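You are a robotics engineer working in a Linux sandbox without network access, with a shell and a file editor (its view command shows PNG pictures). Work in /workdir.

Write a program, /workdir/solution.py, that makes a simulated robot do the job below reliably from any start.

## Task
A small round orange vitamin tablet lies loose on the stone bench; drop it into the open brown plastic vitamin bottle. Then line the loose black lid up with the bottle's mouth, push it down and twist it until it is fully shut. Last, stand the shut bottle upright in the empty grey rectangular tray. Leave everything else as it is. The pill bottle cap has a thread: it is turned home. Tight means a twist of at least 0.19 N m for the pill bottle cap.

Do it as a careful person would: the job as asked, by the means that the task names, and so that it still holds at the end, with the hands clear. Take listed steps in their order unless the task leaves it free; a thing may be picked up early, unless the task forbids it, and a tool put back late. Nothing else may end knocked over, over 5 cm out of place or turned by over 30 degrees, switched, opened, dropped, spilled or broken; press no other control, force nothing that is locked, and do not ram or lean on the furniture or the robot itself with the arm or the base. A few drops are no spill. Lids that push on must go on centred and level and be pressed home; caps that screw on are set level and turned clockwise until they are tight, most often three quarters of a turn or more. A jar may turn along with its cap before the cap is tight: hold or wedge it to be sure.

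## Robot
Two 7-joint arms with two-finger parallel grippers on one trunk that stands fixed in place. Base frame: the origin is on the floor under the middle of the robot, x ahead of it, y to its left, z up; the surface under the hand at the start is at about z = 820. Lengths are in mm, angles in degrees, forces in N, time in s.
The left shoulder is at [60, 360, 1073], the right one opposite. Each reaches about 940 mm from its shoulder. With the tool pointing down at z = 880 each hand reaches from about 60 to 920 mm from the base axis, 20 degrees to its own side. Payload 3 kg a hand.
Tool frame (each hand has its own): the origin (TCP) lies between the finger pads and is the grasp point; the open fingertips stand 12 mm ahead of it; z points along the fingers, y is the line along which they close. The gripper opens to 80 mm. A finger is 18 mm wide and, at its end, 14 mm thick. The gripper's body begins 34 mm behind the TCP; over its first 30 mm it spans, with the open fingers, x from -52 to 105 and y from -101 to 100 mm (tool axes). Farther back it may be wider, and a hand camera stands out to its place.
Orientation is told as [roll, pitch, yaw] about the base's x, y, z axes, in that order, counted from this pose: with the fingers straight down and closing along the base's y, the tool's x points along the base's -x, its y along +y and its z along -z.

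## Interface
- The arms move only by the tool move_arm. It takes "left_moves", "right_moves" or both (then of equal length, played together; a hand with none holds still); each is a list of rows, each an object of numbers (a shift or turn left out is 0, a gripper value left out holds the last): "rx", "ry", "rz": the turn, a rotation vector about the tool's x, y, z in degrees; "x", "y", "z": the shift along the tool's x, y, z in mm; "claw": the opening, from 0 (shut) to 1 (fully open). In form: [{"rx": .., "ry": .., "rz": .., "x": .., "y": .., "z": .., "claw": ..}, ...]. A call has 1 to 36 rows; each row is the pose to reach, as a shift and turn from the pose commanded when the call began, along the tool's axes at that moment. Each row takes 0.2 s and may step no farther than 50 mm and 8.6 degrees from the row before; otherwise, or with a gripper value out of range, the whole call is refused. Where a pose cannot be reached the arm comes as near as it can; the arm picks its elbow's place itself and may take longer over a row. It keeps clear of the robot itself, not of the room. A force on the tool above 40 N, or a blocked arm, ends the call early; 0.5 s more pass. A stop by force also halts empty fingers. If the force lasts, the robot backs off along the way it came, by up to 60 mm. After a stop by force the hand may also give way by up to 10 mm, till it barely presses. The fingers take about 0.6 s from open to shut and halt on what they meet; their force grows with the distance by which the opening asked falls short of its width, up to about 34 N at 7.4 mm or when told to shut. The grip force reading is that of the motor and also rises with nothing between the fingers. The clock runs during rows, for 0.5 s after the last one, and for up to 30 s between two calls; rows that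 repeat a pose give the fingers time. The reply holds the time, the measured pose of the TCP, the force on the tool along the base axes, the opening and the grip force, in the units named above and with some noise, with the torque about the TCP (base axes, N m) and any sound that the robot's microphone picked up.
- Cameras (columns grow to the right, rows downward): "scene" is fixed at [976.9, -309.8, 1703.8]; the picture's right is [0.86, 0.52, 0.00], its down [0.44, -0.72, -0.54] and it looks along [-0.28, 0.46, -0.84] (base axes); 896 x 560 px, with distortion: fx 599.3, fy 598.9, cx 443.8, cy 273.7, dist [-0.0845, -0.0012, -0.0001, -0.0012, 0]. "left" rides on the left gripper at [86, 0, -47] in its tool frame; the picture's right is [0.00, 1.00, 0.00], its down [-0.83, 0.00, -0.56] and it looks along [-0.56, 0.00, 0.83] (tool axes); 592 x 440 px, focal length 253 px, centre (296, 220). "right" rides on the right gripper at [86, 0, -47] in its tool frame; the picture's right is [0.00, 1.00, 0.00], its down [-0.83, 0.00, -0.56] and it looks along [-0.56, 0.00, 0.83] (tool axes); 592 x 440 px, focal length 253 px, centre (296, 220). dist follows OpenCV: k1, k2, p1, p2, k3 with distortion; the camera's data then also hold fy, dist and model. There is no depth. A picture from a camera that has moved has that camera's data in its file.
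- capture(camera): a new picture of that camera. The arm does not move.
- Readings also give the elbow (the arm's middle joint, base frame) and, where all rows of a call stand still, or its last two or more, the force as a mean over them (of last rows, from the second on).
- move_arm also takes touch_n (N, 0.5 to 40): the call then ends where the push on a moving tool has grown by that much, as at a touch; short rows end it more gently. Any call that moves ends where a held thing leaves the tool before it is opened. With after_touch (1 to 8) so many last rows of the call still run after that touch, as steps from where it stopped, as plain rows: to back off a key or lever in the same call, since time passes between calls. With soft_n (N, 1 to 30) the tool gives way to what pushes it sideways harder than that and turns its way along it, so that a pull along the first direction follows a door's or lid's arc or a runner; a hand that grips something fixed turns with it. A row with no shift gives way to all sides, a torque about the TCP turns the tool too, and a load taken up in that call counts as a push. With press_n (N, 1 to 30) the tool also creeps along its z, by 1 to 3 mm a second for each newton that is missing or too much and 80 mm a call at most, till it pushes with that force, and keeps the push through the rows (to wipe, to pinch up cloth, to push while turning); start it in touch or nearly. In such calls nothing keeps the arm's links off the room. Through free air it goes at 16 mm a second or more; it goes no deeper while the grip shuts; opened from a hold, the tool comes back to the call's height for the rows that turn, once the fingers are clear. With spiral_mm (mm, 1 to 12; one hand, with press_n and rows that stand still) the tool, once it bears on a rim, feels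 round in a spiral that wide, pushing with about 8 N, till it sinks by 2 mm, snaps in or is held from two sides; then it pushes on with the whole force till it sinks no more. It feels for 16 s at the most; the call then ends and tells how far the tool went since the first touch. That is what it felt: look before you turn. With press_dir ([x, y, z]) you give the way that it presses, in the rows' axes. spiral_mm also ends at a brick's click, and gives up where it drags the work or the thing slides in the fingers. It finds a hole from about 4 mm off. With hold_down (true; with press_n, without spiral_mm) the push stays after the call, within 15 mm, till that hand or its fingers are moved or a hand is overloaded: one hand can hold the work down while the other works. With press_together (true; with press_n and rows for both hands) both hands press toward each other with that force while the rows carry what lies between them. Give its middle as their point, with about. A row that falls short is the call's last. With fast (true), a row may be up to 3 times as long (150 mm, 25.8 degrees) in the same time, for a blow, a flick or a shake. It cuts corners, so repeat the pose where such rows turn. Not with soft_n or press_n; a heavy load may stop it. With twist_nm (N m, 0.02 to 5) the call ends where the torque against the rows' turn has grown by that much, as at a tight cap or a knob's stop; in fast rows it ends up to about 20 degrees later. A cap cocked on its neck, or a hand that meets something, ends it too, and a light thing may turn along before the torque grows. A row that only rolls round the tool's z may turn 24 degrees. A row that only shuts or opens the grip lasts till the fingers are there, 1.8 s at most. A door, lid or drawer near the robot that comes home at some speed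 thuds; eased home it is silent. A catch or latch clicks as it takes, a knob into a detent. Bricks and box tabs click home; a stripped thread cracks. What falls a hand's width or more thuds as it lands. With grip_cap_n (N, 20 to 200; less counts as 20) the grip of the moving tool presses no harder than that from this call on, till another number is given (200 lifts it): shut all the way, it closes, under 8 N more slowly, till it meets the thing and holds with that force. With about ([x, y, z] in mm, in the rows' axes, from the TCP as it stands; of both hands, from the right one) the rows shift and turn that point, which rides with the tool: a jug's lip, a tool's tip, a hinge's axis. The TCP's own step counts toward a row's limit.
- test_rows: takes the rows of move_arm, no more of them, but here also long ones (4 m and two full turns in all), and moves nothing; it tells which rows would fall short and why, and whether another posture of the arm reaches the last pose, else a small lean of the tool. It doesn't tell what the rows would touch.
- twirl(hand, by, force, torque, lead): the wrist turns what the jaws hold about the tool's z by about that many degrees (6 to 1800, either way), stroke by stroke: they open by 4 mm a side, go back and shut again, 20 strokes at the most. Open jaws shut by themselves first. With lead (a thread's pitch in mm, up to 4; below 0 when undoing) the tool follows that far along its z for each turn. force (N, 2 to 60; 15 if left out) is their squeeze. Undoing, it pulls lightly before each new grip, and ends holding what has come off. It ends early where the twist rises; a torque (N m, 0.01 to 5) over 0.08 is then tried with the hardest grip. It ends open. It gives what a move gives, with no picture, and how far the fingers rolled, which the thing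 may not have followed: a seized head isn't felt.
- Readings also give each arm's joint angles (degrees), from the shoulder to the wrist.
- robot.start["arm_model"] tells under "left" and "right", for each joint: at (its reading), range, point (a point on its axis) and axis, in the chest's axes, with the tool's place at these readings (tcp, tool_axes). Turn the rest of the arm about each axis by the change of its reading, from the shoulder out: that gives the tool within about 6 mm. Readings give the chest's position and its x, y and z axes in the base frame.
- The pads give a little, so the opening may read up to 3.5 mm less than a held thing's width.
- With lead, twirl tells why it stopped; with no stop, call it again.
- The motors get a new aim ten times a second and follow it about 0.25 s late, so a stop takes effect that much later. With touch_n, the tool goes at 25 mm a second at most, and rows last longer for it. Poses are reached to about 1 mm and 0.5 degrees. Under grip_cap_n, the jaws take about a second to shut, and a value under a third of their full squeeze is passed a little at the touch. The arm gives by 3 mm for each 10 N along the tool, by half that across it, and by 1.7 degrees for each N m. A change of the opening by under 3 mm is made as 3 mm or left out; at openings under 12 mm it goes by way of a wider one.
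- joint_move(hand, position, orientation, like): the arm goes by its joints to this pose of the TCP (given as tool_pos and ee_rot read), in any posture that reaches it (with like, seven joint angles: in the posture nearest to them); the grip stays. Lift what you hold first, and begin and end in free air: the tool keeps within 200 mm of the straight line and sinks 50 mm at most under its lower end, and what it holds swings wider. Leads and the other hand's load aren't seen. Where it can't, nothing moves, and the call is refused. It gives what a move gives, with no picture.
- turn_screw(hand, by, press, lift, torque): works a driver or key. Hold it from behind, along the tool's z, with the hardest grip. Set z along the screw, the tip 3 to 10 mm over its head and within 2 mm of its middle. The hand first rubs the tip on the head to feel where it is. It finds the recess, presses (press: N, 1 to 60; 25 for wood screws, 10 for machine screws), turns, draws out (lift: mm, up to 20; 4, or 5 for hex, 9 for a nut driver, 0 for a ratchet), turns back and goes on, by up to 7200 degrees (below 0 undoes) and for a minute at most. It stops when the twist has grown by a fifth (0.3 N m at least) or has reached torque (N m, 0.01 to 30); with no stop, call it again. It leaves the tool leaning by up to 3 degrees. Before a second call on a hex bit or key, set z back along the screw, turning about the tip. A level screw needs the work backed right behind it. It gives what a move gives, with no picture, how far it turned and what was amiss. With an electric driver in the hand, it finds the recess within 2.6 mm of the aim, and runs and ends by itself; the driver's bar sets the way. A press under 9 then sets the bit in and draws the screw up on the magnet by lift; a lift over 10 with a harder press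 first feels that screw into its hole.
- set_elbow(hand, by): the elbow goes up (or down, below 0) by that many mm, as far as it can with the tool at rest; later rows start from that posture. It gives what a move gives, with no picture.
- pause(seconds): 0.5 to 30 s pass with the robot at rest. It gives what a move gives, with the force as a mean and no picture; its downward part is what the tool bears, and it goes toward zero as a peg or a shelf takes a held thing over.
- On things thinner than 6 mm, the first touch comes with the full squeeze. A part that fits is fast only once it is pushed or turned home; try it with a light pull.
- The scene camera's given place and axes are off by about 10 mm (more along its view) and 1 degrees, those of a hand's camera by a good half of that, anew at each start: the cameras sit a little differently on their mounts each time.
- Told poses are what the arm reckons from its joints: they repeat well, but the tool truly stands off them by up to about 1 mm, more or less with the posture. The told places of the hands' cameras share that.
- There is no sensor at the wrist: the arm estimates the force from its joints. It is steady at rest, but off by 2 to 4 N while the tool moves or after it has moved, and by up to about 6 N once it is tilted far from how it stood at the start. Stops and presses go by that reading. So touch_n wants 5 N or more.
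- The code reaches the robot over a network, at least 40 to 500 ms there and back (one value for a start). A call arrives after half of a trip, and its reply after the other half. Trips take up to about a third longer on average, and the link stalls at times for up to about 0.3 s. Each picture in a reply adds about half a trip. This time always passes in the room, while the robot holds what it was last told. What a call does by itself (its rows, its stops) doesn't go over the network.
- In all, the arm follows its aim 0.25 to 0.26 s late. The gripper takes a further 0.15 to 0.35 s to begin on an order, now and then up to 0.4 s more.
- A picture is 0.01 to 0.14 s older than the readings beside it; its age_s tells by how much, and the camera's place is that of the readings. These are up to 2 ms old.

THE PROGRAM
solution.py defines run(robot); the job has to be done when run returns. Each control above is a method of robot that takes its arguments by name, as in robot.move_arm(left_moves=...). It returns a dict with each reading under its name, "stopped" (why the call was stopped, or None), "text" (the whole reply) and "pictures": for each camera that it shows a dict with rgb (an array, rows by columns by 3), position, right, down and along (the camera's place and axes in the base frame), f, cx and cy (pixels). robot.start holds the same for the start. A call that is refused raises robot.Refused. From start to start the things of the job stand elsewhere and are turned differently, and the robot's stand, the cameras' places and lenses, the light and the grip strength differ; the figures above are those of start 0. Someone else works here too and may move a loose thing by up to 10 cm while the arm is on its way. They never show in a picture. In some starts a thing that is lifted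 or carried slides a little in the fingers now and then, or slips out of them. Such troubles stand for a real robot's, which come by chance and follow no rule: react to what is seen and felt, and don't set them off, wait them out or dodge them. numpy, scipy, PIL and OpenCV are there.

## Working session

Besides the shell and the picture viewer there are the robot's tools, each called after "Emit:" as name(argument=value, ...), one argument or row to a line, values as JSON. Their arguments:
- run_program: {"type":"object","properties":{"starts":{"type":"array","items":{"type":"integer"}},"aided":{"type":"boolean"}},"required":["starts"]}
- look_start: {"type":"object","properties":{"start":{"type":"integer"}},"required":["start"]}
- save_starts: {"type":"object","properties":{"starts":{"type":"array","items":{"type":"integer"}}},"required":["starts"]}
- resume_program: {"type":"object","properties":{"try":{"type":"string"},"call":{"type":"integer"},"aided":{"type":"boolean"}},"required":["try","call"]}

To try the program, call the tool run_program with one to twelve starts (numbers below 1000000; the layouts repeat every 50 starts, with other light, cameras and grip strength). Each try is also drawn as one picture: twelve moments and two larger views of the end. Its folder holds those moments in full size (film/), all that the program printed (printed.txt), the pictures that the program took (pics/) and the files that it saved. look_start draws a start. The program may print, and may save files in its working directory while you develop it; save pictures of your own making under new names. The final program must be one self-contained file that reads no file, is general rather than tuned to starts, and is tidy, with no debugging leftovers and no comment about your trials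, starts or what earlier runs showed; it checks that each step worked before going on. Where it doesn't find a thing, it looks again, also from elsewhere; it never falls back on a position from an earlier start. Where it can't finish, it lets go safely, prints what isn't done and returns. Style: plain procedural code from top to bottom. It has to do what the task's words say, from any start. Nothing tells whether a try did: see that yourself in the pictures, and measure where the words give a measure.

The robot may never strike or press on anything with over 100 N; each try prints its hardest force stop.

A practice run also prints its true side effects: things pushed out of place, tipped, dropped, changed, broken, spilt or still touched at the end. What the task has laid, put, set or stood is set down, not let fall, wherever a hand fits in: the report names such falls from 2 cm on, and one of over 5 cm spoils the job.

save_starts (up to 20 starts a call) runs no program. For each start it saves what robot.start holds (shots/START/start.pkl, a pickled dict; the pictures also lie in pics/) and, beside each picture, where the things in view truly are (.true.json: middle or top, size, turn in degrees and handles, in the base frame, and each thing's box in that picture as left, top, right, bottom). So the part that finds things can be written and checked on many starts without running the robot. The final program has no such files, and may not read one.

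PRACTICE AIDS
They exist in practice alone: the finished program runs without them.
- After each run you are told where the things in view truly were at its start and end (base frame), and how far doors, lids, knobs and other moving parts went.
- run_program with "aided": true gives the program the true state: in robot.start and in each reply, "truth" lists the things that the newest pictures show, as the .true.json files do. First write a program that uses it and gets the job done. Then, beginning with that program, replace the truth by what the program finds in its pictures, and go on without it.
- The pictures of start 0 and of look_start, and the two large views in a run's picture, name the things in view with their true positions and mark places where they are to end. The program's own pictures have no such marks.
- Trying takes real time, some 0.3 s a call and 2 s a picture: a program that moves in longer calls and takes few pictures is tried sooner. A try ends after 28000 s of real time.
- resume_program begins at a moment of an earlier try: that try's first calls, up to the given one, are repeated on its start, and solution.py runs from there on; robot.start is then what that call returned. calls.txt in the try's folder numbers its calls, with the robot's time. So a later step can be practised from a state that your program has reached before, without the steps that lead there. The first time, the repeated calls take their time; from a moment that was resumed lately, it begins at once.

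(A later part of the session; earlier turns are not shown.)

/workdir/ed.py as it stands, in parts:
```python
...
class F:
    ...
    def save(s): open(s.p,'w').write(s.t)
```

View /workdir/runs/057_start336/film.png

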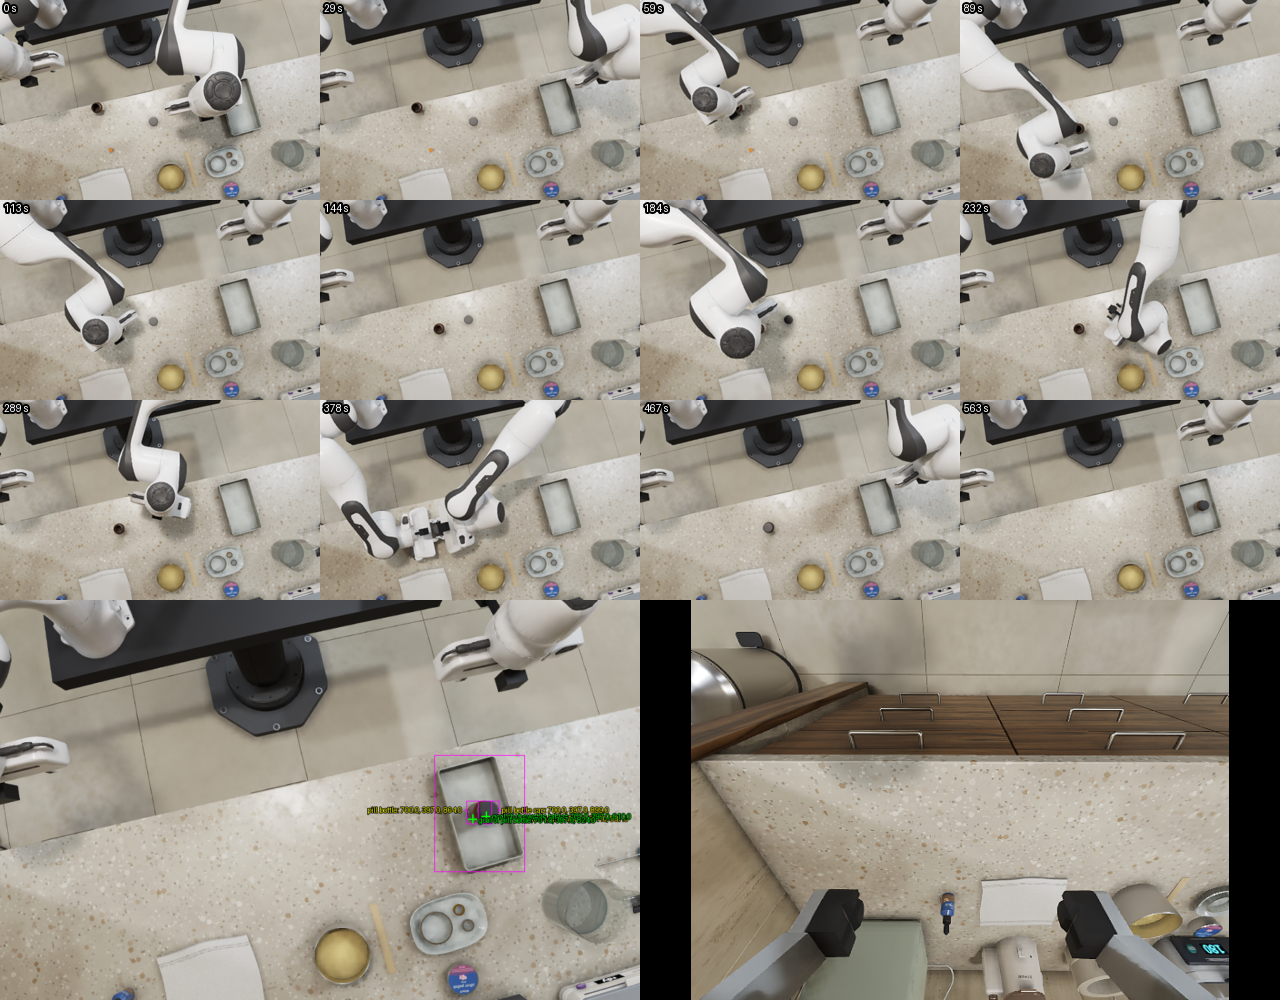

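```bash
cd /workdir && ls runs/057_start331 runs/057_start331/film && python3 - <<'E'
import glob
from PIL import Image, ImageDraw
ds=sorted(glob.glob('runs/057_*'))
W,H=640,400
for k in range(2):
    M=Image.new('RGB',(W*3,H*2))
    for i,d in enumerate(ds[k*6:k*6+6]):
        fs=sorted(f for f in glob.glob(d+'/film/*') if f.endswith(('.png','.jpg')))
        fs=[f for f in fs if 'left' not in f and 'right' not in f]
        im=Image.open(fs[-1]).convert('RGB').resize((W,H))
        ImageDraw.Draw(im).text((5,5),d+' '+fs[-1].split('/')[-1],fill=(255,0,0))
        M.paste(im,((i%3)*W,(i//3)*H))
    M.save(f'/tmp/end{k}.png')
E
```

```text
runs/057_start331:
calls.txt
film
film.png
pics
printed.txt
solution.py

runs/057_start331/film:
00_0s.png
01_20s.png
02_41s.png
03_59s.png
04_77s.png
05_98s.png
06_130s.png
07_153s.png
08_184s.png
09_219s.png
10_258s.png
11_301s.png
```

View /workdir/runs/057_start331/film.png

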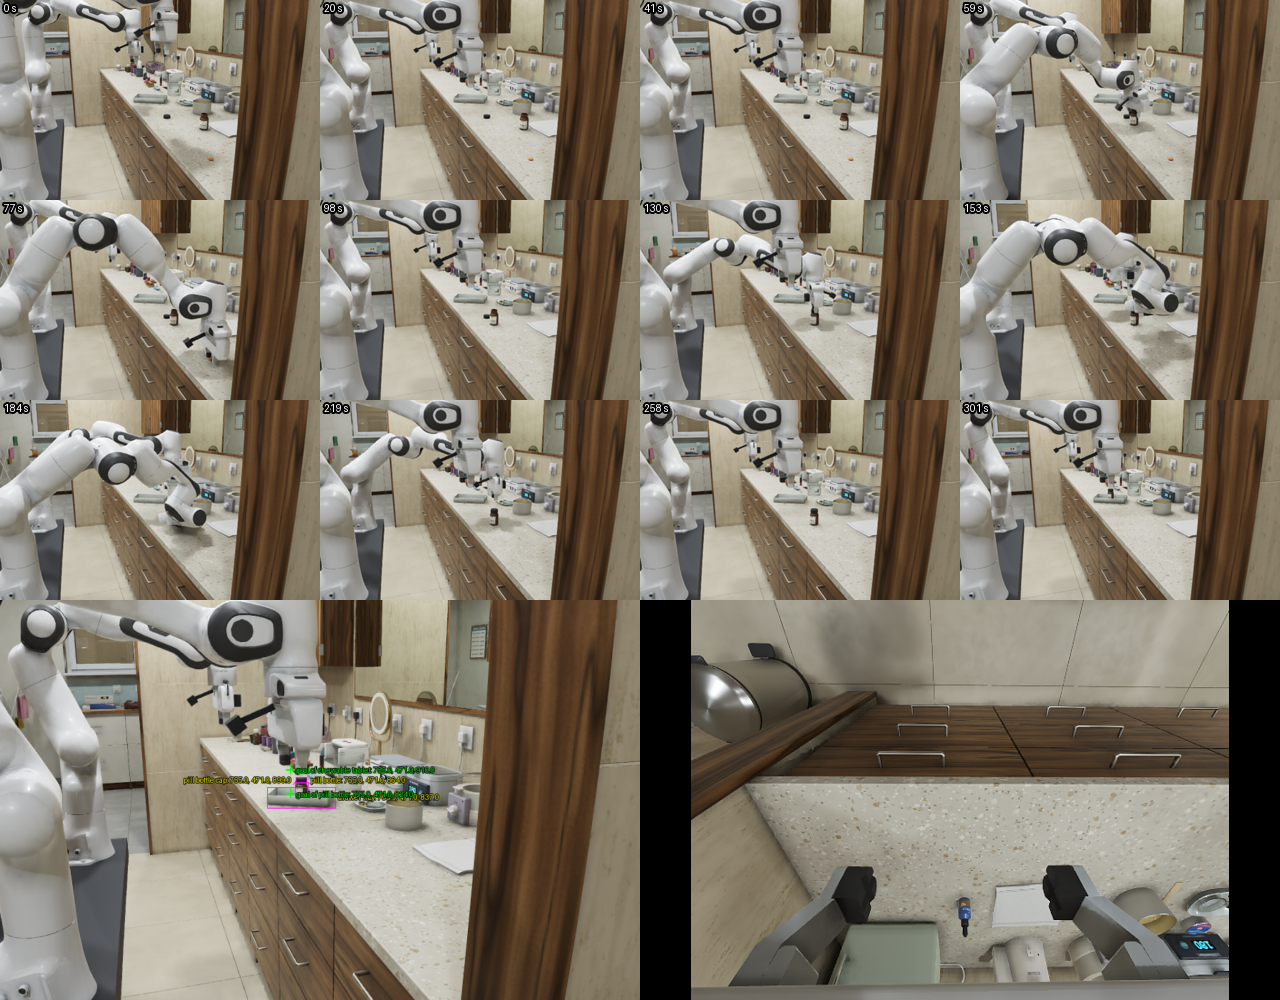

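View /tmp/end0.png

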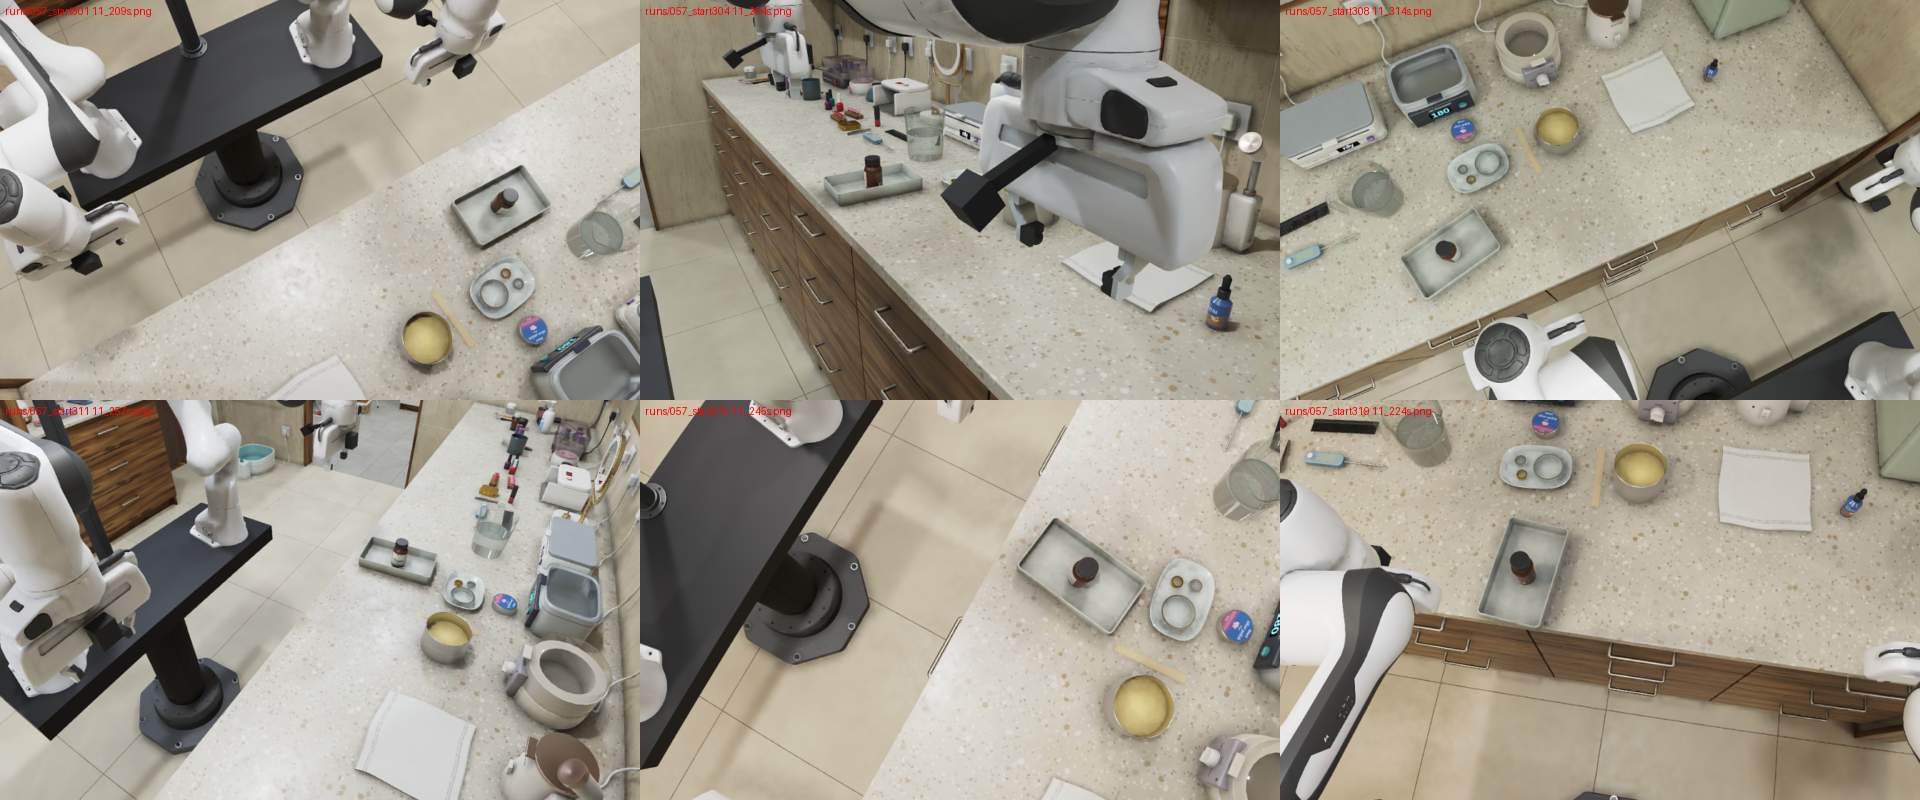

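View /tmp/end1.png

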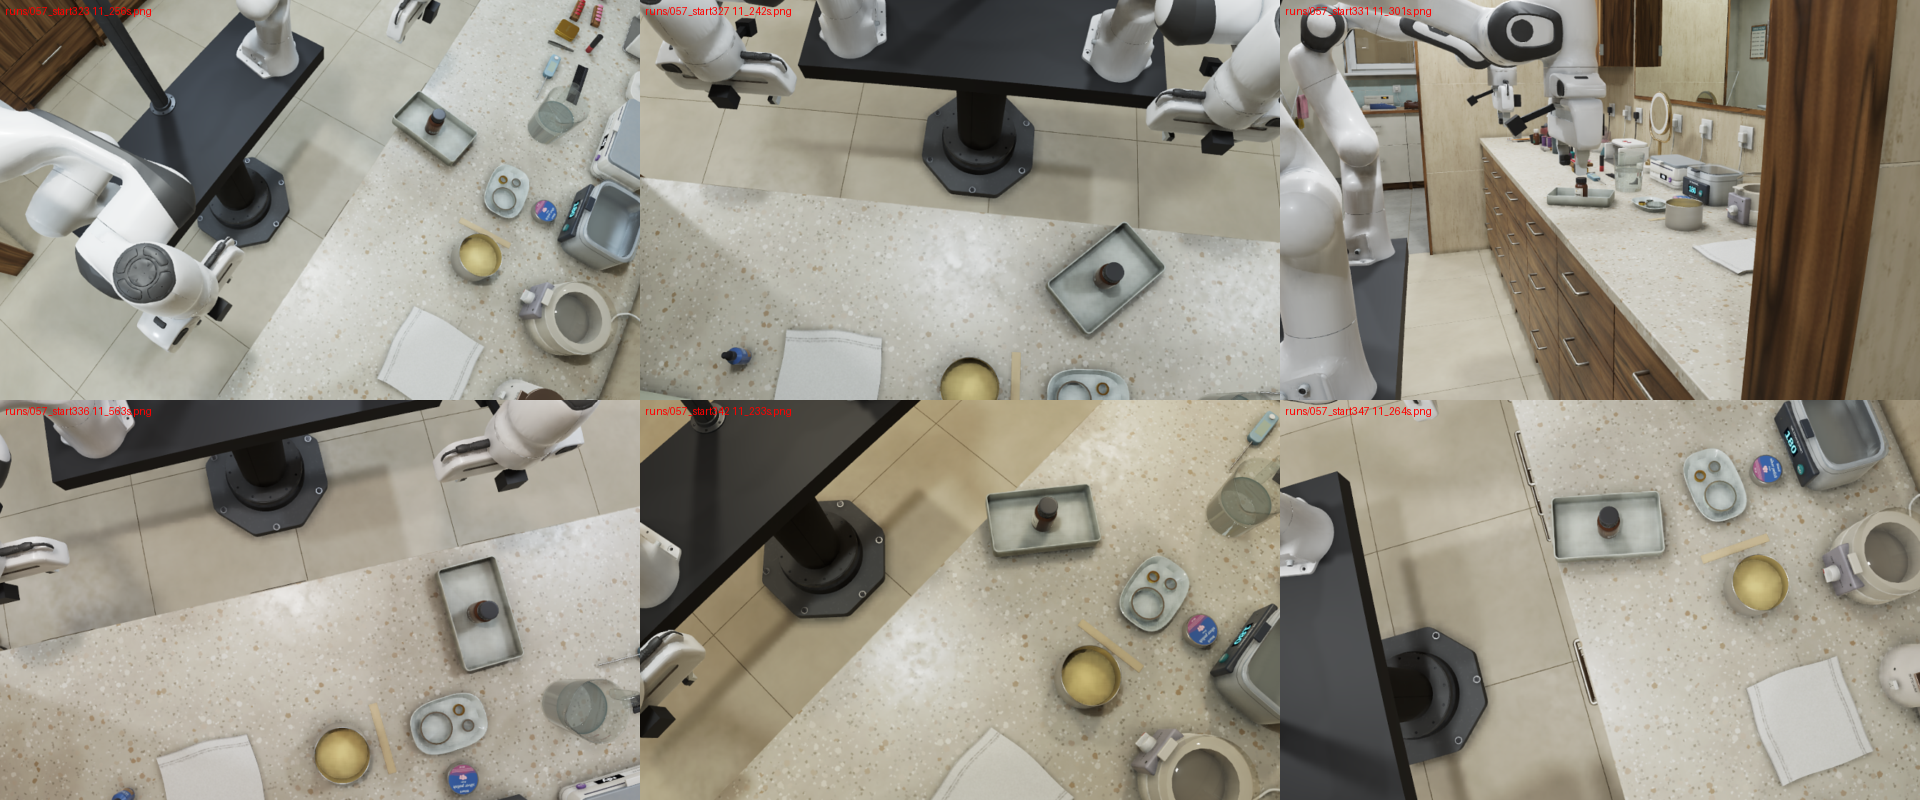

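```bash
cd /workdir && md5sum solution.py runs/057_*/solution.py | awk '{print $1}' | sort | uniq -c; grep -nE "truth|open\(|pickle|imwrite|imread|\.save\(|DEBUG|TODO" solution.py; for d in runs/057_*; do echo "== $d"; cat $d/printed.txt; done
```

```text
     13 143a58b4e4d3df39e2d91674b232eeac
== runs/057_start301
The cap is tight: the twist read up to 0.90 N m.
The shut bottle stands in the tray with the tablet in it.
== runs/057_start304
The cap is tight: the twist read up to 0.85 N m.
The shut bottle stands in the tray with the tablet in it.
== runs/057_start308
The cap is tight: the twist read up to 0.57 N m.
The shut bottle stands in the tray with the tablet in it.
== runs/057_start311
The cap is tight: the twist read up to 0.81 N m.
The shut bottle stands in the tray with the tablet in it.
== runs/057_start315
The cap is tight: the twist read up to 1.07 N m.
The shut bottle stands in the tray with the tablet in it.
== runs/057_start319
The cap is tight: the twist read up to 0.80 N m.
The shut bottle stands in the tray with the tablet in it.
== runs/057_start323
The cap is tight: the twist read up to 0.58 N m.
The shut bottle stands in the tray with the tablet in it.
== runs/057_start327
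The cap is tight: the twist read up to 0.73 N m.
The shut bottle stands in the tray with the tablet in it.
== runs/057_start331
The cap is tight: the twist read up to 0.63 N m.
Setback: the bottle slipped out of the fingers
The shut bottle stands in the tray with the tablet in it.
== runs/057_start336
Setback: the cap slipped out of the fingers
The cap is tight: the twist read up to 0.56 N m.
Setback: the bottle slipped out of the fingers
The shut bottle stands in the tray with the tablet in it.
== runs/057_start342
The cap is tight: the twist read up to 0.63 N m.
The shut bottle stands in the tray with the tablet in it.
== runs/057_start347
The cap is tight: the twist read up to 0.76 N m.
The shut bottle stands in the tray with the tablet in it.
```

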